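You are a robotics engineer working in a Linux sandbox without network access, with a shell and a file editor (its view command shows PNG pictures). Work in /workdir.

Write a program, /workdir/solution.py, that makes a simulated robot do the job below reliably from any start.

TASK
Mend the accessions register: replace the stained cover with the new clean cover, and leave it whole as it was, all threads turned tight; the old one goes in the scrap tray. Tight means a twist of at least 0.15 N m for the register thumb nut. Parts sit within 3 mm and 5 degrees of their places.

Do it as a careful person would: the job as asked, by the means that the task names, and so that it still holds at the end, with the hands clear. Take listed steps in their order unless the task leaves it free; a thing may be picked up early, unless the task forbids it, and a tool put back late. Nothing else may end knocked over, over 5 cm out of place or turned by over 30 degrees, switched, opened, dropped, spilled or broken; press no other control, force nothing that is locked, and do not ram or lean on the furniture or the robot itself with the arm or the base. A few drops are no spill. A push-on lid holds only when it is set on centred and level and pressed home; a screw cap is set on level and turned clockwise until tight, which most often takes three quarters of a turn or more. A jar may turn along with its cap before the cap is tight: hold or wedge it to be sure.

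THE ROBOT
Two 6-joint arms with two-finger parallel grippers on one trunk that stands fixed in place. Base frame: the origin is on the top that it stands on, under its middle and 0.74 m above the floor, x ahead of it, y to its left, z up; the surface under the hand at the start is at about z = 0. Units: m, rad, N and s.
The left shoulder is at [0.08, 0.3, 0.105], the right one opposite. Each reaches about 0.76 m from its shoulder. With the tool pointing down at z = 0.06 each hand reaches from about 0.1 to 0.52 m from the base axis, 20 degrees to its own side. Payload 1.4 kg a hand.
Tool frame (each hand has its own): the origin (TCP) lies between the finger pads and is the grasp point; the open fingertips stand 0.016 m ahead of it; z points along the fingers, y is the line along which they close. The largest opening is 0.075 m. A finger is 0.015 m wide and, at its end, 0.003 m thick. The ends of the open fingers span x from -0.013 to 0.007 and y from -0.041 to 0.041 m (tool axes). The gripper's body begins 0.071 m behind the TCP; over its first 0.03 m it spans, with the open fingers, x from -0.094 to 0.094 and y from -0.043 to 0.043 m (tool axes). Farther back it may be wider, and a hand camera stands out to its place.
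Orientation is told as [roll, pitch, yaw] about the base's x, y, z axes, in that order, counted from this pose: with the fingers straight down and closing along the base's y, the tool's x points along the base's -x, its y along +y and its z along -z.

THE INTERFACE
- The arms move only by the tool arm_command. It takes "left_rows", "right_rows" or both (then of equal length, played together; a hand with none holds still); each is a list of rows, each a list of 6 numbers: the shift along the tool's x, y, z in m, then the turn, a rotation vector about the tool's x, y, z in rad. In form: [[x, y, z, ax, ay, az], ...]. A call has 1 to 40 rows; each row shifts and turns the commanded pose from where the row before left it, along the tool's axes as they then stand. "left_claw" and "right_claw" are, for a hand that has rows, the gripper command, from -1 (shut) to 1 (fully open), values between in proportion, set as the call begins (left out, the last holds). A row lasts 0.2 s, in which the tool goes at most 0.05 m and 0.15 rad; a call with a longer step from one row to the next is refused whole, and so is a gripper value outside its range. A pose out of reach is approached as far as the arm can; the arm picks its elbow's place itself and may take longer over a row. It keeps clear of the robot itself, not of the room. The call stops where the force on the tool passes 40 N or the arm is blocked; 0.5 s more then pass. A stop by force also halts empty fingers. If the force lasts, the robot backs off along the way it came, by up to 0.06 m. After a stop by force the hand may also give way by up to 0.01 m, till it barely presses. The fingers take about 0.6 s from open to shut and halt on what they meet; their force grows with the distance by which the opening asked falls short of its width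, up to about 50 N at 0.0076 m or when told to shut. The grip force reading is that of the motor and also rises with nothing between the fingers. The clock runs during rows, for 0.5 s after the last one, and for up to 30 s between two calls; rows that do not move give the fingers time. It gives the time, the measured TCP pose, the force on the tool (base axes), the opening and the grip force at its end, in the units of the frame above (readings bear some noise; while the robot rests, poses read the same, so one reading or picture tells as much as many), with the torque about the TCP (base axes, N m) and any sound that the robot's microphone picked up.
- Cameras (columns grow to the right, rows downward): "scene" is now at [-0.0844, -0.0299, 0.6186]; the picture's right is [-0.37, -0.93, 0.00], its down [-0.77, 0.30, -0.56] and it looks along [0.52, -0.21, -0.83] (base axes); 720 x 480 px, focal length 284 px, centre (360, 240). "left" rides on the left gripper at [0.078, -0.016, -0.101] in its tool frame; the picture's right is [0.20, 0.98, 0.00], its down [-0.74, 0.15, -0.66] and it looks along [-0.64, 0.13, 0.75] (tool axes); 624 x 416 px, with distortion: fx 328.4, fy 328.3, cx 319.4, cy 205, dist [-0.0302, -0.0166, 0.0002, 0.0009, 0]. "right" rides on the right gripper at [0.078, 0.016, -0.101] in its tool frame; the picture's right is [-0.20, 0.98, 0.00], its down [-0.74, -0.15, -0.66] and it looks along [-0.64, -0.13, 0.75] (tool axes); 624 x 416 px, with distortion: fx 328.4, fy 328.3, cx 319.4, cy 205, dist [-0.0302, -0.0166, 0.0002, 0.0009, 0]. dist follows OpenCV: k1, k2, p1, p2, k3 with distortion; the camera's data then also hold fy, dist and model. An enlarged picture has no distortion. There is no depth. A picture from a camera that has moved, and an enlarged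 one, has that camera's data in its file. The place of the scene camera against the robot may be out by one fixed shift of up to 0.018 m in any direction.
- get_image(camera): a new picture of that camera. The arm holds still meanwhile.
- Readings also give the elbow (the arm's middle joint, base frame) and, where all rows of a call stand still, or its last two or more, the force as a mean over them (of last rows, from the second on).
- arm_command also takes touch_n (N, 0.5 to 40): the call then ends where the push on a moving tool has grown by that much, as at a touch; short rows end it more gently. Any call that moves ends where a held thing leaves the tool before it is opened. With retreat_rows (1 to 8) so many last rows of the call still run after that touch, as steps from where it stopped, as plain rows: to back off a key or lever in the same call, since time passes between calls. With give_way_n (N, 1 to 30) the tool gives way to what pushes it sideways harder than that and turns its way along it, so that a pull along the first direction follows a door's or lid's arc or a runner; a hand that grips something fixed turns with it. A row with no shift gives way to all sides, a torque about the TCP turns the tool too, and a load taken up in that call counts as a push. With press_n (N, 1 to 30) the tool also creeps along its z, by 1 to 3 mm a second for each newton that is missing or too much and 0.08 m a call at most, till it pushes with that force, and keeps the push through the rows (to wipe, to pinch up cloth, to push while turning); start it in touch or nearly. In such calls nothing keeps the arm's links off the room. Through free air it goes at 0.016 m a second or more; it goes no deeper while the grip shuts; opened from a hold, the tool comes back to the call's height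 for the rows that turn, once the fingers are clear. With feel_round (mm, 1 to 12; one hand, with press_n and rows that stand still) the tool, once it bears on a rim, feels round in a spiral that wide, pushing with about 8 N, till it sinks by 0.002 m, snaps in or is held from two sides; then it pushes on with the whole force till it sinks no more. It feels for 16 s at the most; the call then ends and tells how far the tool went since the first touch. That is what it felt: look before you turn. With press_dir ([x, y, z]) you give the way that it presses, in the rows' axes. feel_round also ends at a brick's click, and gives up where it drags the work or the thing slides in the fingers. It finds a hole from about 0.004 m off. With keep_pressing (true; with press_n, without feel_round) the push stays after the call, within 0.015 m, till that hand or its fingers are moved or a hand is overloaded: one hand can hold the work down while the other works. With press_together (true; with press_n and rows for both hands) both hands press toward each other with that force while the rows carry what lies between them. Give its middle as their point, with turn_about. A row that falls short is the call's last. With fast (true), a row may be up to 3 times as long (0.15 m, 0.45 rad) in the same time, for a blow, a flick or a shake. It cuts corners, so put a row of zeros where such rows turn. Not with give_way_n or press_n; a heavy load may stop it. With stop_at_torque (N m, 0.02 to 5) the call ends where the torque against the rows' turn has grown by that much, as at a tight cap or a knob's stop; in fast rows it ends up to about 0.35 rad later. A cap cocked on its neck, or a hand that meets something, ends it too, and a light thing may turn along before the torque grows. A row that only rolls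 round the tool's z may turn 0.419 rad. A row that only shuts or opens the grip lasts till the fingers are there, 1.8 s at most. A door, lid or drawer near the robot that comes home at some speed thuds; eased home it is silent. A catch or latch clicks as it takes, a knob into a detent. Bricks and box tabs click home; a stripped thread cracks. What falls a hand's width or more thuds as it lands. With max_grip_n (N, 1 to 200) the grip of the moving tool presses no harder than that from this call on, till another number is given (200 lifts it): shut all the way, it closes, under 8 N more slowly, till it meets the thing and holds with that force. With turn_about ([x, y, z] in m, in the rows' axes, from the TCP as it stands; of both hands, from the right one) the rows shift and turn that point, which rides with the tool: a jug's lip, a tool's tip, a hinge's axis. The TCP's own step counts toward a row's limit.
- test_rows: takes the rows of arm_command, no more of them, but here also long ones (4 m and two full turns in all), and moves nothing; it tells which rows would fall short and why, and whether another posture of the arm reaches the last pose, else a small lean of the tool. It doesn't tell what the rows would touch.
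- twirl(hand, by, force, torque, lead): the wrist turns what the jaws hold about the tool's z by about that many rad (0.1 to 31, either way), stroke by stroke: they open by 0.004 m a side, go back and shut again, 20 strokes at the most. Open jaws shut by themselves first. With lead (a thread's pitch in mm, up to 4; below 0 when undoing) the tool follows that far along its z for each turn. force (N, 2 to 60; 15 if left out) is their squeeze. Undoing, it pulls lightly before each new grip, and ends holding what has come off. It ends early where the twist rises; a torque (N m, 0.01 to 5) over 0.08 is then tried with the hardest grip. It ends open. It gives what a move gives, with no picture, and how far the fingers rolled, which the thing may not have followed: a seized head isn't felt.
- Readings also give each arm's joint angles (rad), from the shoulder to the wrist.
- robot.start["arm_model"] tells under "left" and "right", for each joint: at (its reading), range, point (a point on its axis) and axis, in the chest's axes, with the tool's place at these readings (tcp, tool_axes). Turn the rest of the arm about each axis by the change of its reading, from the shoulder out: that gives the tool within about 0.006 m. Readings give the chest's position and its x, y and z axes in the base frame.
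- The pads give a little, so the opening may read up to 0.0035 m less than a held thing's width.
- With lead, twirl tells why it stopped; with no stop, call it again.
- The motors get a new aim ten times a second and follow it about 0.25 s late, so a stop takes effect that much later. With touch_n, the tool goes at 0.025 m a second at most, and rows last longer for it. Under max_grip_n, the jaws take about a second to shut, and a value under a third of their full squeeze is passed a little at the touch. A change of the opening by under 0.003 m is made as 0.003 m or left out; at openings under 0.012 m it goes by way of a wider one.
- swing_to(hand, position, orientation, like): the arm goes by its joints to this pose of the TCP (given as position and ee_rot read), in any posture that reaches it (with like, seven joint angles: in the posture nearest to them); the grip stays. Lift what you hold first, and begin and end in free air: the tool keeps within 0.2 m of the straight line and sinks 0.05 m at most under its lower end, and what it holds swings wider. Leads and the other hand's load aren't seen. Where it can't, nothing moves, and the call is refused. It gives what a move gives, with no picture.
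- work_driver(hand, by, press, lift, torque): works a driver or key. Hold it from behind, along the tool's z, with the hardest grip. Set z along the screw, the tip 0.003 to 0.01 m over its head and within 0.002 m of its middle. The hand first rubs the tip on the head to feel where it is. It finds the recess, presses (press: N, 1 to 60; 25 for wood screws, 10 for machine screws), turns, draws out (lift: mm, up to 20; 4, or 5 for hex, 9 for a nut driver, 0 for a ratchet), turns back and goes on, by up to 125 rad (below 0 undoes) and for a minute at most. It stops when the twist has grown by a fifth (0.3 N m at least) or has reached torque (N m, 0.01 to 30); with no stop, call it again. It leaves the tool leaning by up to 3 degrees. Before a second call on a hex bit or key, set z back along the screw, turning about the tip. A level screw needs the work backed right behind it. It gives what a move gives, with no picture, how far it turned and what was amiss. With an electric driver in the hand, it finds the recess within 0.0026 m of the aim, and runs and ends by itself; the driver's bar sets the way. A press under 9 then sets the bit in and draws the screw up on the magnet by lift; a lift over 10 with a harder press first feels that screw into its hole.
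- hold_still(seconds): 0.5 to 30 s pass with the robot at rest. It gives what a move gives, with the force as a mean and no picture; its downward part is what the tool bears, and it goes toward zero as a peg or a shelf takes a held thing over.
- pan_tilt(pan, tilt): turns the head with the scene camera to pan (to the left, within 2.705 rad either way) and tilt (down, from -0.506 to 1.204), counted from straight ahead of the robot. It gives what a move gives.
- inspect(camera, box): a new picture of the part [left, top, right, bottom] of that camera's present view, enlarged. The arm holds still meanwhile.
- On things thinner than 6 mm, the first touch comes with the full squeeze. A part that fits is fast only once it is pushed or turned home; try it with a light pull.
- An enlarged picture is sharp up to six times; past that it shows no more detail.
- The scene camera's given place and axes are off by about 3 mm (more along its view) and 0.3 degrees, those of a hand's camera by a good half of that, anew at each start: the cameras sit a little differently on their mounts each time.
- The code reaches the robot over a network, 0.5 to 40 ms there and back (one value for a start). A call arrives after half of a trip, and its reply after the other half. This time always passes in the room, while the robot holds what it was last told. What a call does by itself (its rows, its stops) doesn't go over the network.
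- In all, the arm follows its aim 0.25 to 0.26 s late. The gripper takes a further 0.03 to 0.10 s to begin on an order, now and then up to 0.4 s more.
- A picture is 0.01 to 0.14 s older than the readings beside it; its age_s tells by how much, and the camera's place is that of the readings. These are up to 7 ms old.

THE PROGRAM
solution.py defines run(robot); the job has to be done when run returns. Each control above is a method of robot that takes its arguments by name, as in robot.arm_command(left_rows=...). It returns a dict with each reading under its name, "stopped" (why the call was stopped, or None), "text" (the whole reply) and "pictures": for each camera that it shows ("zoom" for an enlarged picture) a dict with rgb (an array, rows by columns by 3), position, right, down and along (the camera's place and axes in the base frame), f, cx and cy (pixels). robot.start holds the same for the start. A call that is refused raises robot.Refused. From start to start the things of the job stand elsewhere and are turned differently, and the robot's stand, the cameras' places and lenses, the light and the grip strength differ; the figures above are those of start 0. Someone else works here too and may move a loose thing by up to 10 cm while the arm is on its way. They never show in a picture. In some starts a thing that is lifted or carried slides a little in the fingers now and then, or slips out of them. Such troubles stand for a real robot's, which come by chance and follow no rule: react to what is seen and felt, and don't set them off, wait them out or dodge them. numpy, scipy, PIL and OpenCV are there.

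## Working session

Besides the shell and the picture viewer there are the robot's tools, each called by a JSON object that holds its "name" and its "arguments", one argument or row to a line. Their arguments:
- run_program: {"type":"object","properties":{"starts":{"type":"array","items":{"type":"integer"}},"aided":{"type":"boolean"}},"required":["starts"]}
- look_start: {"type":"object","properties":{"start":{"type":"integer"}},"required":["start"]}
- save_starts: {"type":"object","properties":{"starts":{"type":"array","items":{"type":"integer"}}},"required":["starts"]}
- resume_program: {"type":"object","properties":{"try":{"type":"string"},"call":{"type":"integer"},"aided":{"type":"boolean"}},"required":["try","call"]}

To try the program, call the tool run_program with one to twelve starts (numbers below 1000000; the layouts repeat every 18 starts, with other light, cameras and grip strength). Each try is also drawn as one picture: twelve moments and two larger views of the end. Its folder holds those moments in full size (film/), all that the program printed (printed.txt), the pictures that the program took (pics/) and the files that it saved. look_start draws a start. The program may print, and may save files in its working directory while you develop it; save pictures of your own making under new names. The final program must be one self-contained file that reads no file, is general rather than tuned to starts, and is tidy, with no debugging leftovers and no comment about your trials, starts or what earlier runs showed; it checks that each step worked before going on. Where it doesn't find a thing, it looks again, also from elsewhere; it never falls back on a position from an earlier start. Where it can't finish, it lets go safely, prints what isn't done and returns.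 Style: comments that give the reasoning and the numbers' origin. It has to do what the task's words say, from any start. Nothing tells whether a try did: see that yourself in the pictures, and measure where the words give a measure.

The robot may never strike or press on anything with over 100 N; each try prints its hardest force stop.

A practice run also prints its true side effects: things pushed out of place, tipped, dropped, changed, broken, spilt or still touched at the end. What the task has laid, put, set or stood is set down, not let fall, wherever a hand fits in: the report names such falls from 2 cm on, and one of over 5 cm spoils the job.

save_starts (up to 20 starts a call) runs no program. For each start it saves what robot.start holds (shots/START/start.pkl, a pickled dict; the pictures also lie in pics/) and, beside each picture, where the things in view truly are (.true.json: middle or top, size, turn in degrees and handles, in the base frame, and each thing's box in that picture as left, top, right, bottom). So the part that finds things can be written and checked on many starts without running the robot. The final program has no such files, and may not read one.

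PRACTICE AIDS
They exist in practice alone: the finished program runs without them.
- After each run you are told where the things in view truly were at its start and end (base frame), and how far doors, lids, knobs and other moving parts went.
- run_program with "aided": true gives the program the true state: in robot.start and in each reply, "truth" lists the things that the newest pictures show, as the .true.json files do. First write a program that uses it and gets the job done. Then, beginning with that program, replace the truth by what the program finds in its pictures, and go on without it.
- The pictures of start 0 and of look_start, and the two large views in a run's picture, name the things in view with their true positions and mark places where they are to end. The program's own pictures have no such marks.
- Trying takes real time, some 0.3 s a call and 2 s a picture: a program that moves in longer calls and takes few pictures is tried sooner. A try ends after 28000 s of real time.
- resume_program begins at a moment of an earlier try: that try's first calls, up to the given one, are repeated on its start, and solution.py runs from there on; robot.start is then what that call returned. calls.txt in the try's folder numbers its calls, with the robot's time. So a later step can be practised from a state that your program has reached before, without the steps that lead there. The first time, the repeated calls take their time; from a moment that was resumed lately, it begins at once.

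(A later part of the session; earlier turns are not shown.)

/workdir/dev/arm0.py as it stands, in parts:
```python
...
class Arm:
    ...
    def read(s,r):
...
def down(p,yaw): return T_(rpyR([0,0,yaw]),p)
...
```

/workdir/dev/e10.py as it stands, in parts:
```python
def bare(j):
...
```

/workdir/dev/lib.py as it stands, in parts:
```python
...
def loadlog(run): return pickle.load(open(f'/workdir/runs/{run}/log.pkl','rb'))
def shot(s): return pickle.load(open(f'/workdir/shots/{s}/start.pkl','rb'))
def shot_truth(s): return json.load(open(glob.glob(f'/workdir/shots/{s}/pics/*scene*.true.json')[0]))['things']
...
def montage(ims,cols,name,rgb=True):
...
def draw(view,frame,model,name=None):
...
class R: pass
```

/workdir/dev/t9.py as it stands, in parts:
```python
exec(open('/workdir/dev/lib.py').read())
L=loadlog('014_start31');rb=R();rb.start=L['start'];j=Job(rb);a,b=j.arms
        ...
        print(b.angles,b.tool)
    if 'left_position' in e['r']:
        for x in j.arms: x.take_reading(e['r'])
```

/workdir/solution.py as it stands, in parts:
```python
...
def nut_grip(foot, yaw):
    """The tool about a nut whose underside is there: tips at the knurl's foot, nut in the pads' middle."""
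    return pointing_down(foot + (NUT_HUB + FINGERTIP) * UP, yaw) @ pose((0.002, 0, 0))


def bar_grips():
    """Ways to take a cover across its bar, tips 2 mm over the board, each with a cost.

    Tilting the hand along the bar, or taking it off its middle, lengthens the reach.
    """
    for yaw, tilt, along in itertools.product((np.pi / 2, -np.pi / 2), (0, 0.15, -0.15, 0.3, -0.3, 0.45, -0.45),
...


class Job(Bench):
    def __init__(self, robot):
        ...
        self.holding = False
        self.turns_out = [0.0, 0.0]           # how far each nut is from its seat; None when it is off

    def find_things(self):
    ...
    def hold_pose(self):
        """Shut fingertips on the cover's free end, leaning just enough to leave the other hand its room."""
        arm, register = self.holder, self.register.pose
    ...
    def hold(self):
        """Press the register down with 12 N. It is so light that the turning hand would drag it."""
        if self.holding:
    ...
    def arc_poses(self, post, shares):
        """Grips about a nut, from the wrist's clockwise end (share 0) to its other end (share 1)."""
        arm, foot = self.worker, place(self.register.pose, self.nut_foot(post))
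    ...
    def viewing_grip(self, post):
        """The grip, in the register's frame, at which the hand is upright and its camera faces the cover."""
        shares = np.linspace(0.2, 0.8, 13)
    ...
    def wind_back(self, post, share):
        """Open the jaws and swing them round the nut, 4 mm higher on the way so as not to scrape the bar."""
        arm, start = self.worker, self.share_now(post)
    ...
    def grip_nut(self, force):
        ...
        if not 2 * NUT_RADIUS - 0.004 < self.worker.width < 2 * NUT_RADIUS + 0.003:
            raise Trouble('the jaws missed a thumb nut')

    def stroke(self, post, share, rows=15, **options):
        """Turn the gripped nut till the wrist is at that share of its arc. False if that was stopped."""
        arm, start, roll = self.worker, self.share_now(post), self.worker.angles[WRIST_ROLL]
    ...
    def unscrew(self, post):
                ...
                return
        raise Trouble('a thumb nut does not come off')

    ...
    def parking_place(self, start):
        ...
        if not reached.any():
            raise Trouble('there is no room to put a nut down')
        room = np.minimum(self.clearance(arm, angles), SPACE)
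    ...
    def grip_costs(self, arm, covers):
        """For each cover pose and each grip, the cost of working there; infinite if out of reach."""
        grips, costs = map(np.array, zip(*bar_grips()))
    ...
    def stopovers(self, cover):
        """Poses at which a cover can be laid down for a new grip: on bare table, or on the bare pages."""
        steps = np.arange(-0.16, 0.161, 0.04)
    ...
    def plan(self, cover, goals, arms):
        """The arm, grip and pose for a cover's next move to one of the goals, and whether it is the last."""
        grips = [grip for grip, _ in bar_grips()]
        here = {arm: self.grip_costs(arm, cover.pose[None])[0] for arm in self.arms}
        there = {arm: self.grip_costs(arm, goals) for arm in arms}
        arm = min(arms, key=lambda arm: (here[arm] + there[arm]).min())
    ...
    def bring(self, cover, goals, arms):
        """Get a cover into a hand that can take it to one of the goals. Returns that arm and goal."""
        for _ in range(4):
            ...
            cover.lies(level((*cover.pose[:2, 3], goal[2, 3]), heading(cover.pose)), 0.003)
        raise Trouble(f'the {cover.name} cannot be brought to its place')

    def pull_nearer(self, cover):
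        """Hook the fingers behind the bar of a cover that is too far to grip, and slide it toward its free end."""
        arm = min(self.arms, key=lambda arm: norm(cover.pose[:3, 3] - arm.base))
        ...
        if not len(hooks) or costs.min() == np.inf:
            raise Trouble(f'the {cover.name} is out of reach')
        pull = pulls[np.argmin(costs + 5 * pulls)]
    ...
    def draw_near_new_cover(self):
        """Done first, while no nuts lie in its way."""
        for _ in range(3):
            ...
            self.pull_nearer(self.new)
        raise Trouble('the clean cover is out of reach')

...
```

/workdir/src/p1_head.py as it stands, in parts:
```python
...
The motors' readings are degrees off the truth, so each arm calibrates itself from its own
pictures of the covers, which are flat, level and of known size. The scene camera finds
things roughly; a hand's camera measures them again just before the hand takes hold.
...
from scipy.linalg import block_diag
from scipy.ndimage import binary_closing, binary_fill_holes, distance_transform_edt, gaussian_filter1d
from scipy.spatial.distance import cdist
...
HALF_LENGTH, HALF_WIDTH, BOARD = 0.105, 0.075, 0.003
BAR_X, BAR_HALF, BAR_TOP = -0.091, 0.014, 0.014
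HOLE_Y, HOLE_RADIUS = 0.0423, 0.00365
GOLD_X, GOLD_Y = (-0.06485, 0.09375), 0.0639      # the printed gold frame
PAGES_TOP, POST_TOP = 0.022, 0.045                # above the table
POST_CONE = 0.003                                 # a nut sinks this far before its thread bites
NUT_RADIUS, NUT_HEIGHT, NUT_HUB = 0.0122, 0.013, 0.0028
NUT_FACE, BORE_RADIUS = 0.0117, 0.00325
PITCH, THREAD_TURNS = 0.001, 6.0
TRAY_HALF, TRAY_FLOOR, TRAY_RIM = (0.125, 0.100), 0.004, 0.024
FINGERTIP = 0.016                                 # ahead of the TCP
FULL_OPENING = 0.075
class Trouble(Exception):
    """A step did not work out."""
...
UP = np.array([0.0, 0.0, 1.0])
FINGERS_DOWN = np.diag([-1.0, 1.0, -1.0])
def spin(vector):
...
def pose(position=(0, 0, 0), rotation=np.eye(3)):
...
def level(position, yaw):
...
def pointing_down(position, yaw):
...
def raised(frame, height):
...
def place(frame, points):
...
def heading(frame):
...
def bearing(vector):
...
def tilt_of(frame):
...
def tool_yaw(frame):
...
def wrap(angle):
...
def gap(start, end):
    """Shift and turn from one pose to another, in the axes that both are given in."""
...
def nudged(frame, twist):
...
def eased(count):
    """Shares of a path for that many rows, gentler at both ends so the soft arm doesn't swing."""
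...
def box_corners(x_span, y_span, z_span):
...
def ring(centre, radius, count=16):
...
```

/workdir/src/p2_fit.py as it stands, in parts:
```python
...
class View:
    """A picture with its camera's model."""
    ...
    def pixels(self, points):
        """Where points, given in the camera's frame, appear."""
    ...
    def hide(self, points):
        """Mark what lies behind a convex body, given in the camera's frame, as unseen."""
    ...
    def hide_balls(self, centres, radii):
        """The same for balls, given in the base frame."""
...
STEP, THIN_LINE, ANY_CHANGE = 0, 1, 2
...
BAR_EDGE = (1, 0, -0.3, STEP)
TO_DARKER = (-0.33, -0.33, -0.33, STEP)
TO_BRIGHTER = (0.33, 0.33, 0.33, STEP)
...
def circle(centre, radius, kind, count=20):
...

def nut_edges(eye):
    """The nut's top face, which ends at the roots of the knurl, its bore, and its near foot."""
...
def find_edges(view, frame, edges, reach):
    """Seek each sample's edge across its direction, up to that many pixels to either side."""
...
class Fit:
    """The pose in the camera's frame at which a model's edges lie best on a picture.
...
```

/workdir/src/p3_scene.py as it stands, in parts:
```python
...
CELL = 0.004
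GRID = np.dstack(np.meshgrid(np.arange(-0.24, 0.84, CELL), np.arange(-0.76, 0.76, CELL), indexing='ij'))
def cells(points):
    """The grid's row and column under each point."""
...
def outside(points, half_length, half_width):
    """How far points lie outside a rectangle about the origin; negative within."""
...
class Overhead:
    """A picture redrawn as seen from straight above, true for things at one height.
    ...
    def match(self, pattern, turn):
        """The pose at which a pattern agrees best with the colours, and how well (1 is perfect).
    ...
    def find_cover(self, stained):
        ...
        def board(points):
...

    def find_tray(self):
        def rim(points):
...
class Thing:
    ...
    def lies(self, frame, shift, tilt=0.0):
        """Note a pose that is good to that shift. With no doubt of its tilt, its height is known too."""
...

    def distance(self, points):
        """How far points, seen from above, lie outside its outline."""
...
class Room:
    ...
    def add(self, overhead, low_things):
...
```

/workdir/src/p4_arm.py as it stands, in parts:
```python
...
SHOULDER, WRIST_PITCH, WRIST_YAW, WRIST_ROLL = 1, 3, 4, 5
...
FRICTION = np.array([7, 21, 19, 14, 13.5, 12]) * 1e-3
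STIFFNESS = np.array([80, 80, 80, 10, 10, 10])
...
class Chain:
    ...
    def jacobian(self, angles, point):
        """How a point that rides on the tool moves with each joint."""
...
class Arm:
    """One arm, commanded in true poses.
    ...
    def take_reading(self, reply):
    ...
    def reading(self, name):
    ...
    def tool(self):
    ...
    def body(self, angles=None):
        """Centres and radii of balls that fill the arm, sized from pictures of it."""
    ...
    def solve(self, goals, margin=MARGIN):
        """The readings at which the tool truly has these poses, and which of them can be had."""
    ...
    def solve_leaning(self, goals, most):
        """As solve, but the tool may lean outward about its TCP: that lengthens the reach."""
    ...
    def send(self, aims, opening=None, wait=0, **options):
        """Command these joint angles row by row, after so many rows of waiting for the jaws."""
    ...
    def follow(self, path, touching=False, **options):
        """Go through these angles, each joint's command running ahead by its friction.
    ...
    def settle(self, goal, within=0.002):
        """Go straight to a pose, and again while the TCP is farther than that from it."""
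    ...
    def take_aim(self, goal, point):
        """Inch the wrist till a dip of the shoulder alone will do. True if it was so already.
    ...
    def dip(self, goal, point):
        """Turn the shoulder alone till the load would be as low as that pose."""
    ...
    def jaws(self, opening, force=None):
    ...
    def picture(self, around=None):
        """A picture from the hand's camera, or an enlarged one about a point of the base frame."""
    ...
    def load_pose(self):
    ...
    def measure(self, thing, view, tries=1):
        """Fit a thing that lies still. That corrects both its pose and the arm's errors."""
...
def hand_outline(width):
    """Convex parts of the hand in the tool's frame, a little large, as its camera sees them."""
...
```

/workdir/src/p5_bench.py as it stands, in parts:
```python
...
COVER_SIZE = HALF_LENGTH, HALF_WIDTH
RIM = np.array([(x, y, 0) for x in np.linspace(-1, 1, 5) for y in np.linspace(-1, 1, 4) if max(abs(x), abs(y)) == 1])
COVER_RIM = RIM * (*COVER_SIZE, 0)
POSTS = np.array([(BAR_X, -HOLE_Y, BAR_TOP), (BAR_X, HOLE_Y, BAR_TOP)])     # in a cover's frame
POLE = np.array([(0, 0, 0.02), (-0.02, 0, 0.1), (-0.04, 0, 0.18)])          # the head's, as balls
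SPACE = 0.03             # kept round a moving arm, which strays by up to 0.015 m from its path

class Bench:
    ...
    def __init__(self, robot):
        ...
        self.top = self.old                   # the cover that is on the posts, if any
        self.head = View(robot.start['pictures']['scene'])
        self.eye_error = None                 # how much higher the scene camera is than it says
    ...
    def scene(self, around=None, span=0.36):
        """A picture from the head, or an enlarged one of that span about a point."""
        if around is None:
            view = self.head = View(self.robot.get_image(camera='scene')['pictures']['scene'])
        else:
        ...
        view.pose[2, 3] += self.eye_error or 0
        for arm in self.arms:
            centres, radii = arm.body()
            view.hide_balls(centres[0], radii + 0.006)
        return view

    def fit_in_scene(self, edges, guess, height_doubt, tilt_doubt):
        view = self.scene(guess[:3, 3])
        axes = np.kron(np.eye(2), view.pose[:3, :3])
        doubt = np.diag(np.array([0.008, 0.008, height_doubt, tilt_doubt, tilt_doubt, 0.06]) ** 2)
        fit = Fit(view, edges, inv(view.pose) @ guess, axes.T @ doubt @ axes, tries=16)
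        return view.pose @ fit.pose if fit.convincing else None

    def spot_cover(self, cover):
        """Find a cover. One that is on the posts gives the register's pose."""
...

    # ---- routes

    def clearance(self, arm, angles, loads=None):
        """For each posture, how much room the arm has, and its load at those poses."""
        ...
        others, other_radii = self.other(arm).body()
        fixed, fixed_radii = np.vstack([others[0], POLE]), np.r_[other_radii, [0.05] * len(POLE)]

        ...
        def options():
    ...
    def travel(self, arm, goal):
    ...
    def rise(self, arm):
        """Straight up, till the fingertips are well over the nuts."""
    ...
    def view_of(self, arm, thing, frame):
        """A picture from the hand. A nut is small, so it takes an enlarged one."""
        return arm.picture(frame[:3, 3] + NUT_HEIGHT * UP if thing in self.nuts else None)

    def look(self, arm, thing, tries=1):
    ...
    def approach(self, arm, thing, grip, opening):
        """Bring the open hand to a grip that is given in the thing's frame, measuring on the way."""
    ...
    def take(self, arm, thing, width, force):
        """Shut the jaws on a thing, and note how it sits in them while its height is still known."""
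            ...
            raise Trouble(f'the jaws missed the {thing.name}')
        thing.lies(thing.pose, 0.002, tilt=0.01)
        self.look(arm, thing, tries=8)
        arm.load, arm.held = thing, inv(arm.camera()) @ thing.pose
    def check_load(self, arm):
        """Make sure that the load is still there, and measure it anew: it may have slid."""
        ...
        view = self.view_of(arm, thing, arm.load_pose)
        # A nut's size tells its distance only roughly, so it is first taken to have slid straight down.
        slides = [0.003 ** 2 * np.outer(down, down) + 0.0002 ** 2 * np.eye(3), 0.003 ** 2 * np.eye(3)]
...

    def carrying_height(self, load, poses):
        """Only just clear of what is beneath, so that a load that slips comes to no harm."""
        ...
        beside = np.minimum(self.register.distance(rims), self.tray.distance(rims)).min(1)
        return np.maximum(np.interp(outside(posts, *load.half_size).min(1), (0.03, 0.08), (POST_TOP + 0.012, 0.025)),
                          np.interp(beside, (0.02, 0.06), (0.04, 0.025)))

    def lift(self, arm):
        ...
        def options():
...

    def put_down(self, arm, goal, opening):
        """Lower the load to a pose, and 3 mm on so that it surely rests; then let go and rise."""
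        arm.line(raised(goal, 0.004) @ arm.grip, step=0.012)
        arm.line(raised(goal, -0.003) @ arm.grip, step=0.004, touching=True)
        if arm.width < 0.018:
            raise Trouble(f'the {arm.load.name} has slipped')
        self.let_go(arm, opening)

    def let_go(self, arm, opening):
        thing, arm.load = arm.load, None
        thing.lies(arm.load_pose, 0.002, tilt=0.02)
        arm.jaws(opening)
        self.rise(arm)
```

View /workdir/tmp/m.png

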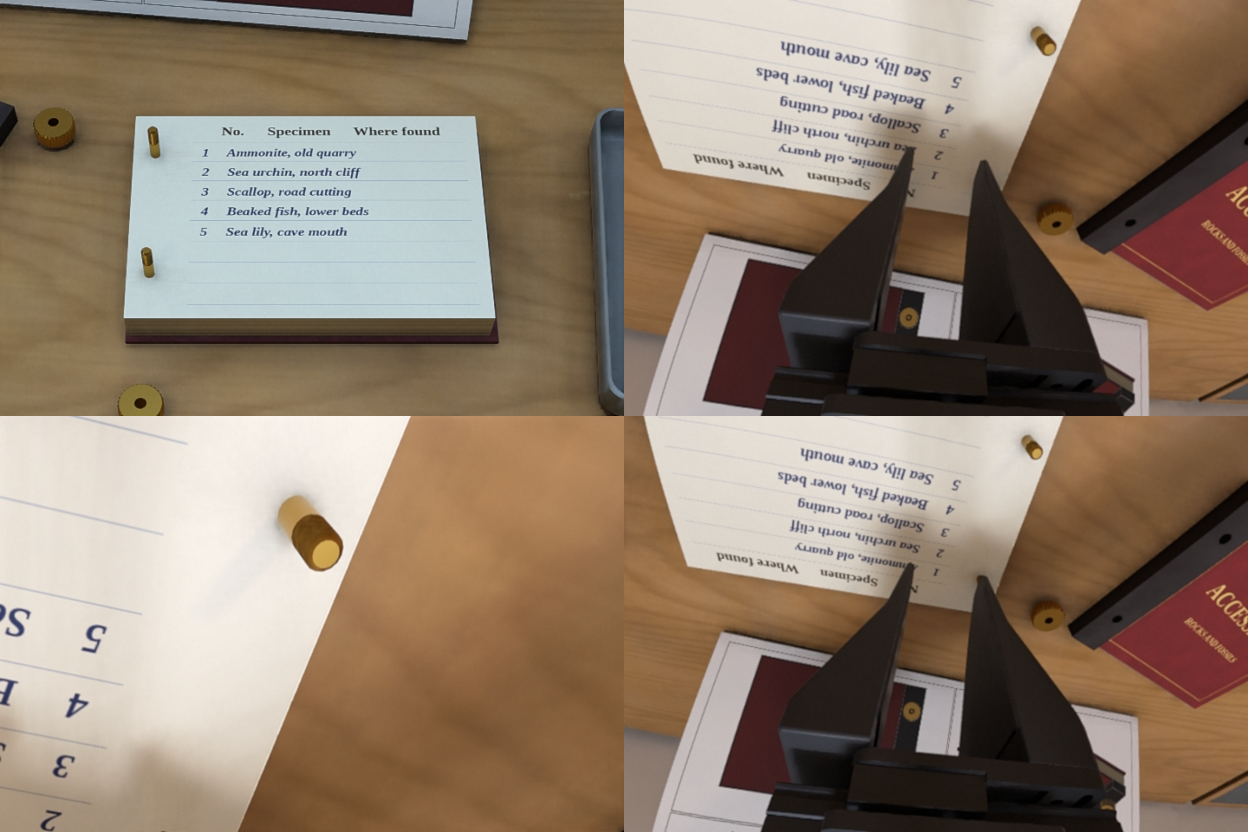

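```bash
cd /workdir && python3 - <<'E'
f='src/p2_fit.py';s=open(f).read()
s=s.replace('''def nut_edges(eye):''','''def page_edges(eye):
    """The bare register: the outline of its top page, and its two posts."""
    (back, front), wide = PAGE_X, PAGE_Y
    edges = [line((x, -wide, 0), (x, wide, 0), (outward, 0, 0), PAPER_EDGE, 0.003) for x, outward in zip(PAGE_X, (-1, 1))]
    for side in (-1, 1):
        edges.append(line((back, side * wide, 0), (front, side * wide, 0), (0, side, 0), PAPER_EDGE, 0.003))
        foot, length = np.array([BAR_X, side * HOLE_Y, 0]), POST_TOP - PAGES_TOP
        edges.append(circle(foot + length * UP, TIP_RADIUS, TO_DARKER, 24))
        aside = np.cross(UP, eye - foot) / norm((eye - foot)[:2])
        for outward in (aside, -aside):
            start = foot + POST_RADIUS * outward
            edges.append(line(start, start + (length - POST_CONE) * UP, outward, POST_EDGE, 0.002))
    return np.vstack(edges)


def nut_edges(eye):''')
s=s.replace("TO_DARKER = ","PAPER_EDGE = (0, 0, -1, STEP)\nPOST_EDGE = (0, 0, 1, STEP)\nTO_DARKER = ",1)
open(f,'w').write(s)
f='src/p1_head.py';s=open(f).read()
s=s.replace("POST_CONE = ","PAGE_X, PAGE_Y = (-0.105, 0.101), 0.073\nPOST_RADIUS, TIP_RADIUS = 0.003, 0.0022\nPOST_CONE = ",1);open(f,'w').write(s)
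E
cat > dev/t10.py <<'E'
exec(open('/workdir/dev/lib.py').read())
from scipy.optimize import least_squares
L=loadlog('014_start20');E=[e for e in L['log'] if e['n']>155 and e['name'] in('get_image','inspect')][1:]
reg=E[1]['note']['reg'];views=[];ims=[]
for k,e in enumerate(E):
    v=View(list(e['r']['pictures'].values())[0])
    if k:
        cam=e['note']['cam']
        if k%2: lens=v;rb=R();rb.start=L['start'];a=Arm(rb,'left');a.take_reading([x for x in L['log'] if x['n']<e['n'] and 'left_position' in x['r']][-1]['r']);mount=inv(a.read_pose)@v.pose
        for part in hand_outline(.028): v.hide(place(inv(mount),part))
    else: cam=v.pose
    f=Fit(v,page_edges,inv(cam)@reg,np.diag(np.repeat([.002 if k else .006,.01],3)**2),20);print(k,f.matched,round(f.share,2),f.twist[:3]*1e3,np.degrees(f.twist[3:]));views.append((v,f.pose,inv(cam)@reg))
def setp(p):
    global PAGE_X,PAGE_Y,POST_RADIUS,TIP_RADIUS,POST_TOP
    PAGE_X=(p[0],p[1]);PAGE_Y,POST_RADIUS,TIP_RADIUS,POST_TOP=p[2:6]
p=np.array([-.105,.101,.073,.003,.0022,.045]);P=[f for _,f,_ in views]
_line=line
for it in range(4):
    setp(p);obs=[];counts=[]
    def line(a,b,o,k,step=.004): r=_line(a,b,o,k,step);counts.append(len(r));return r
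    for (v,_,_),f in zip(views,P): obs.append(find_edges(v,f,page_edges(inv(f)[:3,3]),4))
    def res(x):
        global line
        setp(x[:6]*1e-3);c=iter(counts);out=[]
        def line(a,b,o,k,step=0): return _line(a,b,o,k,norm(np.subtract(a,b))/(next(c)+.5))
        for k,((v,_,g),f,(found,across,seen,sharp)) in enumerate(zip(views,P,obs)):
            i=(k+1)//2;f2=nudged(f if k%2 or k==0 else P[k-1],x[6+6*i:12+6*i]*1e-3);e=page_edges(inv(f)[:3,3])
            out.append((((v.pixels(place(f2,e[:,:3]))-found)*across).sum(1))[sharp]);out.append(gap(g,f2)/np.repeat([.001 if k else .004,.005],3))
        return np.concatenate(out)
    r=least_squares(res,np.r_[p*1e3,np.zeros(18)],loss='cauchy',f_scale=.5);p=r.x[:6]*1e-3
    P=[nudged(P[k if k%2 or k==0 else k-1],r.x[6+6*((k+1)//2):12+6*((k+1)//2)]*1e-3) for k in range(5)];print(p*1e3,np.median(abs(r.fun)))
line=_line;setp(p)
print([(gap(g,f)*1e3).round(1) for (_,_,g),f in zip(views,P)])
montage([cv2.resize(draw(v,f,page_edges),(624,416)) for (v,_,_),f in list(zip(views,P))[:3:2]],2,'tmp/m.png')
E
python3 dev/t10.py
```

```text
0 267 0.78 [-2.133 -0.843  4.308] [-1.295  0.152 -0.575]
1 130 0.89 [ 0.202 -4.59  -1.769] [ 0.535 -0.232  0.116]
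2 56 0.5 [ 0.561 -3.927 -1.168] [ 0.463 -0.565 -0.801]
3 144 0.88 [ 0.853 -4.16  -3.108] [0.308 0.176 0.125]
4 63 0.62 [ 1.456 -3.605 -1.356] [ 0.441 -0.506 -0.705]
[-104.183  101.157   71.476    2.812    1.992   45.489] 0.05763946873112384
[-104.19   101.534   71.635    2.821    2.004   45.449] 0.058460292376151024
[-104.189  101.562   71.642    2.821    2.006   45.435] 0.05881083340051349
[-104.19   101.571   71.646    2.82     2.006   45.438] 0.05900611069519003
[array([ -2.6,  -0.6,   3.9,   1.2,  -3.5, -11.1]), array([ 0.3, -3.9, -2. ,  1.4,  7.3,  1.1]), array([ 0.3, -3.9, -2. ,  1.4,  7.3,  1.1]), array([ 1.1, -3.2, -2.8,  1.6,  8.4,  2.4]), array([ 1.1, -3.2, -2.8,  1.6,  8.4,  2.4])]
```

View /workdir/tmp/m.png

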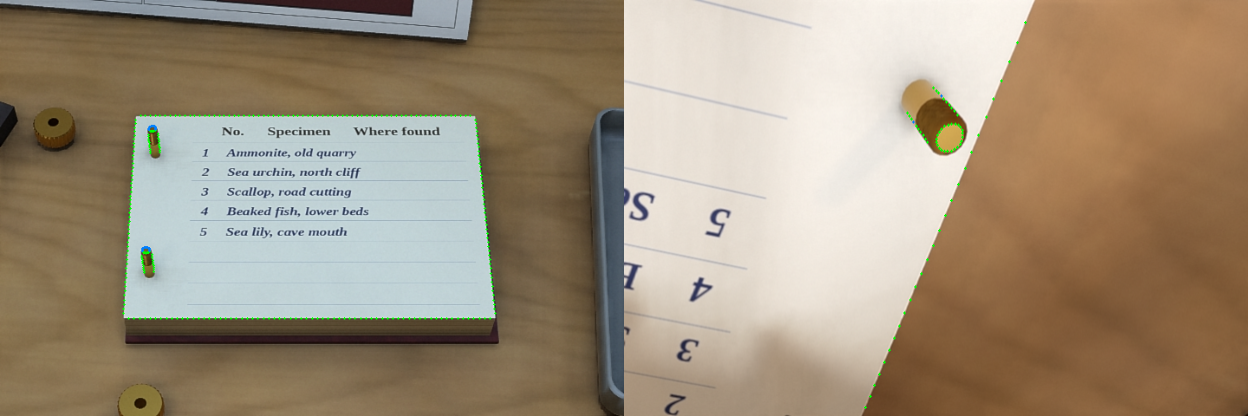

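```bash
cd /workdir && python3 - <<'E'
def sub(f,a,b):
    s=open(f).read();assert s.count(a)==1,(f,a,s.count(a));open(f,'w').write(s.replace(a,b))
def cut(f,a,b,new):
    s=open(f).read();i=s.index(a);j=s.index(b,i) if b else len(s);open(f,'w').write(s[:i]+new+s[j:])
f='src/p1_head.py'
sub(f,"PAGES_TOP, POST_TOP = 0.022, 0.045                # above the table\nPAGE_X, PAGE_Y = (-0.105, 0.101), 0.073\nPOST_RADIUS, TIP_RADIUS = 0.003, 0.0022\n",
 "PAGE_X, PAGE_Y = (-0.1042, 0.1018), 0.0718        # the pages, in the frame of a cover bound on them\nPAGES_TOP, POST_TOP = 0.022, 0.0453               # above the table\nPOST_RADIUS, TIP_RADIUS = 0.00283, 0.002\n")
sub(f,"binary_closing, binary_fill_holes,","binary_closing, binary_fill_holes, binary_opening,")
f='src/p2_fit.py'
cut(f,"def page_edges(eye)","def nut_edges",'''def page_edges(eye):
    """The bare register: the outline of its top page, and those of its posts and their tips."""
    edges = [line((x, -PAGE_Y, 0), (x, PAGE_Y, 0), (outward, 0, 0), PAPER_EDGE, 0.003)
             for x, outward in zip(PAGE_X, (-1, 1))]
    for side in (-1, 1):
        y, foot = side * PAGE_Y, np.array([BAR_X, side * HOLE_Y, 0])
        tip, toward = foot + (POST_TOP - PAGES_TOP) * UP, (eye - foot) * [1, 1, 0] / norm((eye - foot)[:2])
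        edges.append(line((PAGE_X[0], y, 0), (PAGE_X[1], y, 0), (0, side, 0), PAPER_EDGE, 0.003))
        edges.append(circle(tip, TIP_RADIUS, TO_DARKER))
        base = circle(foot, POST_RADIUS, POST_EDGE, 32)
        edges.append(base[base[:, 6:9] @ toward > 0.3])
        for outward in (np.cross(UP, toward), np.cross(toward, UP)):
            aside = POST_RADIUS * outward
            edges.append(line(foot + aside, tip + aside - POST_CONE * UP, outward, POST_EDGE, 0.002))
    return np.vstack(edges)


''')
f='src/p3_scene.py'
sub(f,"    def find_tray(self):",'''    def find_pages(self):
        def page(points):
            return outside(points, HALF_LENGTH, PAGE_Y) < 0

        def surround(points):
            return abs(outside(points, HALF_LENGTH, PAGE_Y) - 0.015) < 0.012

        return self.match([(page, self.white, ~self.white), (surround, ~self.white, 3 * self.white)], np.pi)

    def find_nuts(self):
        """The middles of the brass patches that are as large as a nut; gold print and posts are thinner."""
        share = cv2.GaussianBlur((self.seen & self.brass).astype(np.float32), (0, 0), 0.5 * NUT_RADIUS / CELL)
        centres = cv2.connectedComponentsWithStats((share > 0.55).astype(np.uint8))[3][1:]
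        return GRID[0, 0] + CELL * centres[:, ::-1]

    def find_tray(self):''')

f='src/p5_bench.py'
cut(f,"    def spot_cover(self","    # ---- routes",'''    def spot_register(self):
        overhead = Overhead(self.head, PAGES_TOP + 0.004)
        guess, score = overhead.find_cover(self.top is self.old) if self.top else overhead.find_pages()
        if not self.top and np.cos(heading(guess) - heading(self.register.pose)) < 0:
            guess = guess @ level(0 * UP, np.pi)
        found = score > LIKENESS and self.fit_in_scene(self.register.edges, raised(guess, PAGES_TOP), 0.005)
        if not found:
            return False
        if self.eye_error is None:
            # The register's size in the picture tells its distance, and so the camera's true height.
            self.eye_error = PAGES_TOP - found[0][2, 3]
            self.head.pose[2, 3] += self.eye_error
        self.register.lies(level((*found[0][:2, 3], PAGES_TOP), heading(found[0])), 0.005)
        return True

    def spot_cover(self, cover):
        """Find a loose cover: flat on the table, else higher and tilted, as it may lie after a slip."""
        for height, tilt in ((0, 0.03), (PAGES_TOP, 0.03), (0.015, 0.15), (0.035, 0.15)):
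            guess, score = Overhead(self.head, height + 0.005).find_cover(cover is self.old)
            found = score > LIKENESS and self.fit_in_scene(cover_edges, raised(guess, height), tilt)
            if found and found[0][2, 3] < 0.003 and tilt_of(found[0]) < 0.04:
                cover.lies(level((*found[0][:2, 3], 0), heading(found[0])), 0.005)
            elif found:
                cover.lies(found[0], 0.005, tilt=0.03)
            if found:
                return True
        return False

    def spot_tray(self):
        found, score = Overhead(self.head, TRAY_RIM * 0.6).find_tray()
        if score > LIKENESS:
            self.tray.lies(found, 0.004)
        return score > LIKENESS

    def along_sight(self, points, height):
        """Where the scene camera's lines of sight through these points cross a height."""
        eye = self.head.pose[:3, 3]
        return eye + (points - eye) * (height - eye[2]) / (points[..., 2:] - eye[2])

    def spot_nut(self, post):
        """Check on a nut. If it is gone from its place, take the nearest one that isn't the other."""
        middle = 0.7 * NUT_HEIGHT
        feet = [nut.pose[:3, 3] if turns is None else place(self.register.pose, POSTS[index])
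                for index, (nut, turns) in enumerate(zip(self.nuts, self.turns_out))]
        own, other = self.along_sight(np.array([feet[post], feet[1 - post]]) + middle * UP, middle)
        overhead = Overhead(self.head, middle)
        found = np.insert(overhead.find_nuts(), 2, middle, axis=1)
        found = found[(norm(found - other, axis=1) > 0.016) & ~self.room.tall[cells(found)].astype(bool)]
        if not len(found) or not overhead.seen[cells(own)]:
            return False
        found = found[np.argmin(norm(found - own, axis=1))]
        if self.turns_out[post] is None or norm(found - own) > 0.016:
            self.turns_out[post] = None
            self.nuts[post].lies(level(self.resting_place(found, middle), 0), 0.005, tilt=0.01)
        return True

    def resting_place(self, sighted, middle):
        """The foot of a nut that shows at that point: on the highest surface in the line of sight."""
        register = self.register.pose
        surfaces = [(raised(register @ pose(post * [1, 1, 0]), POST_TOP - POST_CONE - PAGES_TOP), 0.006, 0.006)
                    for post in POSTS]
        for cover in (self.old, self.new):
            frame = register if cover is self.top else cover.pose
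            surfaces += [(frame @ pose((BAR_X, 0, BAR_TOP)), BAR_HALF, HALF_WIDTH), (raised(frame, BOARD), *COVER_SIZE)]
        surfaces += [(register, *COVER_SIZE), (raised(self.tray.pose, TRAY_FLOOR), *TRAY_HALF), (pose(), 9, 9)]
        for frame, *size in sorted(surfaces, key=lambda surface: -surface[0][2, 3]):
            foot = self.along_sight(sighted, frame[2, 3] + middle) - middle * UP
            if outside(place(inv(frame), foot), *size) < 0:
                return foot

    def spot(self, thing):
        if thing in self.nuts:
            return self.spot_nut(self.nuts.index(thing))
        if thing is self.top:
            thing.lies(self.register.pose, 0.005)
            return True
        return {self.register: self.spot_register, self.tray: self.spot_tray}.get(thing, lambda: self.spot_cover(thing))()

    def survey(self, things):
        """Find these things; for what is hidden, turn the head and the folded arms to either side."""
        pan, tilt = self.robot.start['head pan, tilt']
        for side in (0, 1, -1):
            for arm in self.arms:
                self.rest(arm, 0.6 * side)
            self.robot.pan_tilt(pan=pan + 0.3 * side, tilt=tilt)
            self.scene()
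            # Covers and nuts are sought in relation to the register, so they wait for it.
            if self.register in things and not self.spot(self.register):
                continue
            things = [thing for thing in things if thing is not self.register and not self.spot(thing)]
            if not things:
                return
        raise Trouble(f'the {things[0].name} cannot be found')

    def bind(self, cover):
        """Note which cover is on the posts, or None."""
        self.top, self.register.edges = cover, register_edges if cover else page_edges

''')
sub(f,"""    def fit_in_scene(self, edges, guess, height_doubt, tilt_doubt):
""","""    def fit_in_scene(self, edges, guess, tilt_doubt):
        \"\"\"A list of the pose that an enlarged picture confirms, or an empty one.\"\"\"
""")
sub(f,"[0.008, 0.008, height_doubt,","[0.008, 0.008, 0.012,")
sub(f,"return view.pose @ fit.pose if fit.convincing else None","return [view.pose @ fit.pose] if fit.convincing else []")
sub(f,"SPACE = 0.03 ","LIKENESS = 0.44          # a thing that is half hidden scores 0.5; nothing else in view scores over 0.42\nARM_GAP = 0.014          # the robot stops by itself when the arms' balls come this near\nSPACE = 0.03 ")
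sub(f,"np.r_[other_radii, [0.05] * len(POLE)]","np.r_[other_radii + ARM_GAP, [0.05] * len(POLE)]")
sub(f,"""        self.head = View(robot.start""","""        self.turns_out = [0.0, 0.0]           # how far each nut is from its seat; None when it is off
        self.head = View(robot.start""")
sub(f,"""        for arm in self.arms:
            centres, radii = arm.body()
            view.hide_balls(centres[0], radii + 0.006)
""","""        for arm in self.arms:
            centres, radii = arm.body()
            view.hide_balls(centres[0], radii + 0.006)
            if arm.load:
                view.hide(place(inv(view.pose) @ arm.load_pose, arm.load.corners(0.005)))
""")
sub(f,"""        return arm.picture(frame[:3, 3] + NUT_HEIGHT * UP if thing in self.nuts else None)
""","""        view = arm.picture(frame[:3, 3] + NUT_HEIGHT * UP if thing in self.nuts else None)
        if arm.load and arm.load is not thing:
            view.hide(place(arm.held, arm.load.corners(0.001)))
        return view
""")
sub(f,"thing.lies(thing.pose, 0.002, tilt=0.01)\n","thing.lies(thing.pose, 0.002, tilt=0 if thing in self.nuts else 0.01)\n")
cut(f,"        # A nut's size tells its distance only roughly","    def carrying_height",'''        doubts = [np.diag(np.repeat([0.003 if thing in self.nuts else 0.006, 0.05], 3) ** 2)]
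        if thing in self.nuts:
            # A nut's size tells its distance only roughly, so it is first taken to have slid straight down.
            doubts.insert(0, block_diag(0.003 ** 2 * np.outer(down, down) + 0.0002 ** 2 * np.eye(3), 1e-5 * np.eye(3)))
        for doubt in doubts:
            fit = Fit(view, thing.edges, arm.held, doubt, tries=10)
            if fit.convincing and arm.width > 0.018:
                arm.held = fit.pose
                return
        raise Trouble(f'the {thing.name} has slipped')

''')
sub(f,"(POST_TOP + 0.012, 0.025)),","(POST_TOP + 0.012, 0.028)),");sub(f,"(0.04, 0.025)))","(0.04, 0.028)))")
cut(f,"    def put_down(","    def let_go",'''    def put_down(self, arm, goal, opening):
        """Lower the load to a pose, and 3 mm on so that it surely rests; let go only if it lies flat there."""
        arm.line(raised(goal, 0.004) @ arm.grip, step=0.01, touching=True)
        arm.line(raised(goal, -0.003) @ arm.grip, step=0.004, touching=True)
        self.check_load(arm)
        if place(arm.load_pose, RIM * (*arm.load.half_size, 0))[:, 2].max() > goal[2, 3] + 0.008:
            raise Trouble(f'something is under the {arm.load.name}')
        thing = arm.load
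        self.let_go(arm, opening)
        thing.lies(level((*thing.pose[:2, 3], goal[2, 3]), heading(thing.pose)), 0.003)

''')
sub('src/p3_scene.py',"    def distance(self, points):",'''    def corners(self, margin):
        """Points whose hull holds a cover or a nut, in its own frame."""
        length, width = np.add(self.half_size, margin)
        if length == width:
            return np.vstack([ring(z * UP, width) for z in (0, NUT_HEIGHT)])
        return np.vstack([box_corners((-length, length), (-width, width), (0, BOARD)),
                          box_corners((-length, BAR_X + BAR_HALF), (-width, width), (BAR_TOP,))])

    def distance(self, points):''')
E
cat > src/p6_job.py <<'E'
# ------------------------------------------------------------------------------------- the job

OPENING = 0.052          # about a nut or the bar: 12 mm of play to either side
TIGHT = 0.38             # N m as read: up to 0.12 of it is the wrist's friction; the pads slip near 0.55
SEAT_STIFFNESS = 0.26    # N m more for each rad that a nut is turned past its seat
PEEP = 0.03              # a cover held this far along the pages lets the camera see a post behind it
# The tool about a nut: tips at the knurl's foot, nut in the pads' middle.
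NUT_GRIP = pointing_down((NUT_HUB + FINGERTIP) * UP, 0) @ pose((0.002, 0, 0))
# A post's cone catches a hole from 1.2 mm off, so tries 1.7 mm apart leave no gaps.
SEARCH = np.vstack([np.zeros((1, 3)), ring(0 * UP, 0.0017, 6)[[0, 3, 1, 4, 2, 5]], np.zeros((1, 3)),
                    ring(0 * UP, 0.0032, 12)])


def bar_grips():
    """Ways to take a cover across its bar, tips 2 mm over the board, each with a cost.

    Tilting the hand along the bar, or taking it off its middle, lengthens the reach.
    """
    for yaw, tilt, along in itertools.product((np.pi / 2, -np.pi / 2), (0, 0.15, -0.15, 0.3, -0.3, 0.45, -0.45),
                                              (0, 0.018, -0.018)):
        if tilt * along * yaw >= 0:
            tips = pointing_down((BAR_X, along, BOARD + 0.002), yaw) @ pose(rotation=spin((0, tilt, 0)))
            yield tips @ pose((0.002, 0, -FINGERTIP)), abs(tilt) + 15 * abs(along)


class Job(Bench):

    def __init__(self, robot):
        super().__init__(robot)
        self.worker = self.holder = None      # the arm that turns the nuts, and the other one
        self.holding = False

    def find_things(self):
        self.survey([self.register, self.old, self.new, self.tray])
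        self.room.add(Overhead(self.head, 0), [self.register, self.new, self.tray])
        # The nuts go to the arm that is nearer to the bar, or that the bar faces.
        bar = place(self.register.pose, POSTS.mean(0))
        self.worker = min(self.arms, key=lambda arm: norm(bar - arm.base) + self.register.pose[1, 0] * arm.base[1])
        self.holder = self.other(self.worker)

    def posts_near_first(self):
        return np.argsort(norm(place(self.register.pose, POSTS) - self.worker.base, axis=1))

    # ---- holding the register

    def hold_pose(self):
        """Shut fingertips on the cover's free end, leaning just enough to leave the other hand its room."""
        arm, register = self.holder, self.register.pose
        sweep, radii = self.worker.body(np.vstack([self.arc(post, np.linspace(0, 1, 9)) for post in (0, 1)]))
        sweep, radii = sweep.reshape(-1, 3), np.tile(radii, len(sweep)) + ARM_GAP
        turns = np.arange(12) * np.pi / 6
        goals, costs = [], []
        for y, lean, toward, yaw in itertools.product((0, 0.055, -0.055), (0.2, 0.4, 0.6, 0.8), turns, turns):
            axes = spin(lean * spin(toward * UP)[0]) @ spin(yaw * UP) @ FINGERS_DOWN
            goals.append(pose((0.085, y, BOARD), axes) @ pose((0.002, 0, -FINGERTIP)))
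            costs.append(0.03 * lean + 0.1 * abs(y))
        goals, costs = np.array(goals), np.array(costs)
        angles, reached = arm.solve(register @ goals, margin=0.2)
        reached &= arm.solve(raised(register, 0.03) @ goals)[1]
        if not reached.any():
            raise Trouble('the second hand cannot reach the register')
        goals, costs, angles = goals[reached], costs[reached], angles[reached]
        centres, own = arm.body(angles)
        apart = (cdist(centres.reshape(-1, 3), sweep) - radii).min(1).reshape(len(goals), -1) - own
        above = centres[:, -10:-4, 2] - own[-10:-4] - POST_TOP + SPACE        # wrist, body and camera
        room = np.min([apart.min(1), above.min(1), self.clearance(arm, angles)], axis=0)
        return goals[np.argmax(np.minimum(room, SPACE) - costs - 0.002 * abs(angles[:, WRIST_ROLL]))]

    def hold(self):
        """Press the register down with 12 N. It is so light that the turning hand would drag it."""
        if self.holding:
            return
        arm, register = self.holder, self.register
        self.rest(self.worker)
        grip = self.hold_pose()
        arm.jaws(FULL_OPENING)
        spot = place(register.pose, (0.06, 0, 0.09))
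        self.travel(arm, pointing_down(spot, bearing(spot - arm.base)))
        register.lies(register.pose, 0.005)
        self.look(arm, register, tries=20)
        arm.jaws(0, 20)
        self.travel(arm, raised(register.pose @ grip, 0.04))
        arm.settle(raised(register.pose @ grip, 0.012), within=0.003)
        self.holding = True
        arm.line(raised(register.pose @ grip, -0.005), step=0.005, touching=True)
        # Each joint's spring is wound by the torque that the push needs.
        wind = arm.chain.jacobian(arm.angles, place(arm.read_pose, FINGERTIP * UP)).T @ (-12 * UP) / STIFFNESS
        goal = arm.angles + wind + np.clip(wind, -FRICTION, FRICTION)
        arm.send(arm.aim + eased(4)[:, None] * (goal - arm.aim))

    def release(self):
        if self.holding:
            arm, self.holding = self.holder, False
            arm.send(arm.aim + eased(4)[:, None] * (arm.angles - arm.aim))
            self.rise(arm)

    # ---- turning nuts

    def nut_foot(self, post):
        """The middle of a nut's underside on its post."""
        turns = THREAD_TURNS if self.turns_out[post] is None else self.turns_out[post]
        return place(self.register.pose, POSTS[post] + PITCH * np.clip(turns, 0, THREAD_TURNS) * UP)

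    def arc_poses(self, post, shares):
        """Grips about a nut, from the wrist's clockwise end (share 0) to its other end (share 1)."""
        arm, foot = self.worker, self.nut_foot(post)
        grip = arm.grip if arm.load else NUT_GRIP
        yaws = bearing(foot - arm.base) + np.linspace(-2.2, 2.2, 111)
        angles, reached = arm.solve_leaning([level(foot, yaw) @ grip for yaw in yaws], 0.3)
        yaws = yaws[reached & (abs(angles[:, WRIST_ROLL]) < arm.chain.high[WRIST_ROLL] - 0.07)]
        if len(yaws) < 60 or np.diff(yaws).max() > 0.05:
            raise Trouble('a thumb nut is out of reach')
        return np.array([level(foot, yaw) @ grip for yaw in yaws[0] + np.asarray(shares) * np.ptp(yaws)])

    def arc(self, post, shares, lift=0.0):
        poses = self.arc_poses(post, shares)
        poses[:, 2, 3] += lift
        angles, reached = self.worker.solve_leaning(poses, 0.4)
        return angles[reached]

    def share_now(self, post):
        ends = tool_yaw(self.arc_poses(post, (0, 0.5, 1)))
        return 0.5 + wrap(tool_yaw(self.worker.tool) - ends[1]) / ((ends[2] - ends[0]) % (2 * np.pi))

    def viewing_grip(self, post):
        """The grip, in the register's frame, at which the hand is upright and its camera faces the cover."""
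        shares = np.linspace(0.2, 0.8, 13)
        poses = self.arc_poses(post, shares)
        upright = self.worker.solve(raised(poses, 0.012), margin=0.08)[1]
        grips = inv(self.register.pose) @ poses
        facing = grips[:, :2, 0] @ POSTS[post, :2] / norm(POSTS[post, :2])
        return grips[np.argmax(3 * upright + facing - 2 * abs(shares - 0.5))]

    def reach_nut(self, post):
        self.hold()
        self.register.lies(self.register.pose, 0.003)
        self.approach(self.worker, self.register, self.viewing_grip(post), OPENING)

    def swing_round(self, post, share, lift, **options):
        """Take the hand along its arc to that share. False if that was stopped."""
        start = self.share_now(post)
        steps = eased(int((14 if options.get('fast') else 36) * abs(share - start)) + 2)
        return self.worker.follow(self.arc(post, start + steps * (share - start), lift(steps)), **options)

    def wind_back(self, post, share):
        """Open the jaws and swing them round the nut, 4 mm higher on the way so as not to scrape the bar."""
        arm = self.worker
        self.swing_round(post, share, lambda steps: 0.004 * np.sin(np.pi * steps), opening=OPENING, wait=1, fast=True)
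        # The register creeps a little with each stroke. Not every view shows enough of it.
        arm.measure(self.register, arm.picture())
        arm.settle(self.arc_poses(post, [share])[0], within=0.003)

    def grip_nut(self, force):
        self.worker.jaws(0, force)
        if not 2 * NUT_RADIUS - 0.004 < self.worker.width < 2 * NUT_RADIUS + 0.003:
            raise Trouble('the jaws missed a thumb nut')

    def stroke(self, post, share, lift=0.0, **options):
        """Turn the gripped nut till the wrist is at that share of its arc. False if that was stopped."""
        arm = self.worker
        before = tool_yaw(arm.tool) - bearing(self.nut_foot(post) - arm.base)
        through = self.swing_round(post, share, lambda steps: lift, touching=True, **options)
        after = tool_yaw(arm.tool) - bearing(self.nut_foot(post) - arm.base)
        self.turns_out[post] += (wrap(after) - wrap(before)) / (2 * np.pi)
        return through

    def comes_off(self):
        """Pull the gripped nut up by 10 mm. A free one follows; on its thread the arm yields 3 mm at most."""
        arm = self.worker
        start = arm.tool
        arm.line(raised(start, 0.01), step=0.004, lean=0.3, touching=True)
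        if arm.width < 0.018:
            raise Trouble('a thumb nut has slipped')
        if arm.tool[2, 3] - start[2, 3] > 0.005:
            return True
        arm.line(start, step=0.004, lean=0.3, touching=True)
        return False

    def unscrew(self, post):
        """Ends with the free nut in the jaws."""
        arm = self.worker
        while self.turns_out[post] < 3 * THREAD_TURNS:
            self.wind_back(post, 0)
            self.grip_nut(30)
            self.stroke(post, 1, fast=True)
            if self.turns_out[post] > THREAD_TURNS and self.comes_off():
                self.turns_out[post] = None
                arm.load, arm.held = self.nuts[post], inv(NUT_GRIP @ pose(arm.error[arm.SEAT]) @ arm.mount)
                self.lift(arm)
                # Turned back here, where that is known to clear the other arm.
                height = arm.load_pose[2, 3] - self.nut_foot(post)[2]
                self.swing_round(post, 0.5, lambda steps: height)
                self.check_load(arm)
                return
        raise Trouble('a thumb nut does not come off')

    @property
    def twist(self):
        """How hard the nut resists a clockwise turn."""
        return self.worker.reading('moment')[2]

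    def tighten(self, post):
        """Turn the gripped nut on in small steps till it is tight, with a new grip where the arc ends."""
        step = 0.08
        self.grip_nut(50)
        while self.turns_out[post] > -THREAD_TURNS:
            # The whole arc is about 4 rad.
            if self.share_now(post) < step / 4:
                self.wind_back(post, 1)
                self.grip_nut(50)
                step = 0.08
            self.stroke(post, self.share_now(post) - step / 4)
            if self.twist > TIGHT:
                return
            step = np.clip((TIGHT - self.twist) / SEAT_STIFFNESS, 0.1, 0.6)
        raise Trouble('a thumb nut does not get tight')

    def screw_down(self, post):
        """Run a nut down in quick strokes till it begins to resist, then tighten it."""
        while self.turns_out[post] > -2:
            self.wind_back(post, 1)
            self.grip_nut(30)
            if not self.stroke(post, 0, fast=True, stop_at_torque=0.15) or self.twist > 0.2:
                break
        self.tighten(post)
        if self.turns_out[post] > THREAD_TURNS / 2:
            self.unscrew(post)
            raise Trouble('a thumb nut was tight before it was down')
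        self.turns_out[post] = 0.0

    def leave_nut(self):
        self.worker.jaws(OPENING)
        self.rise(self.worker)

    # ---- moving nuts

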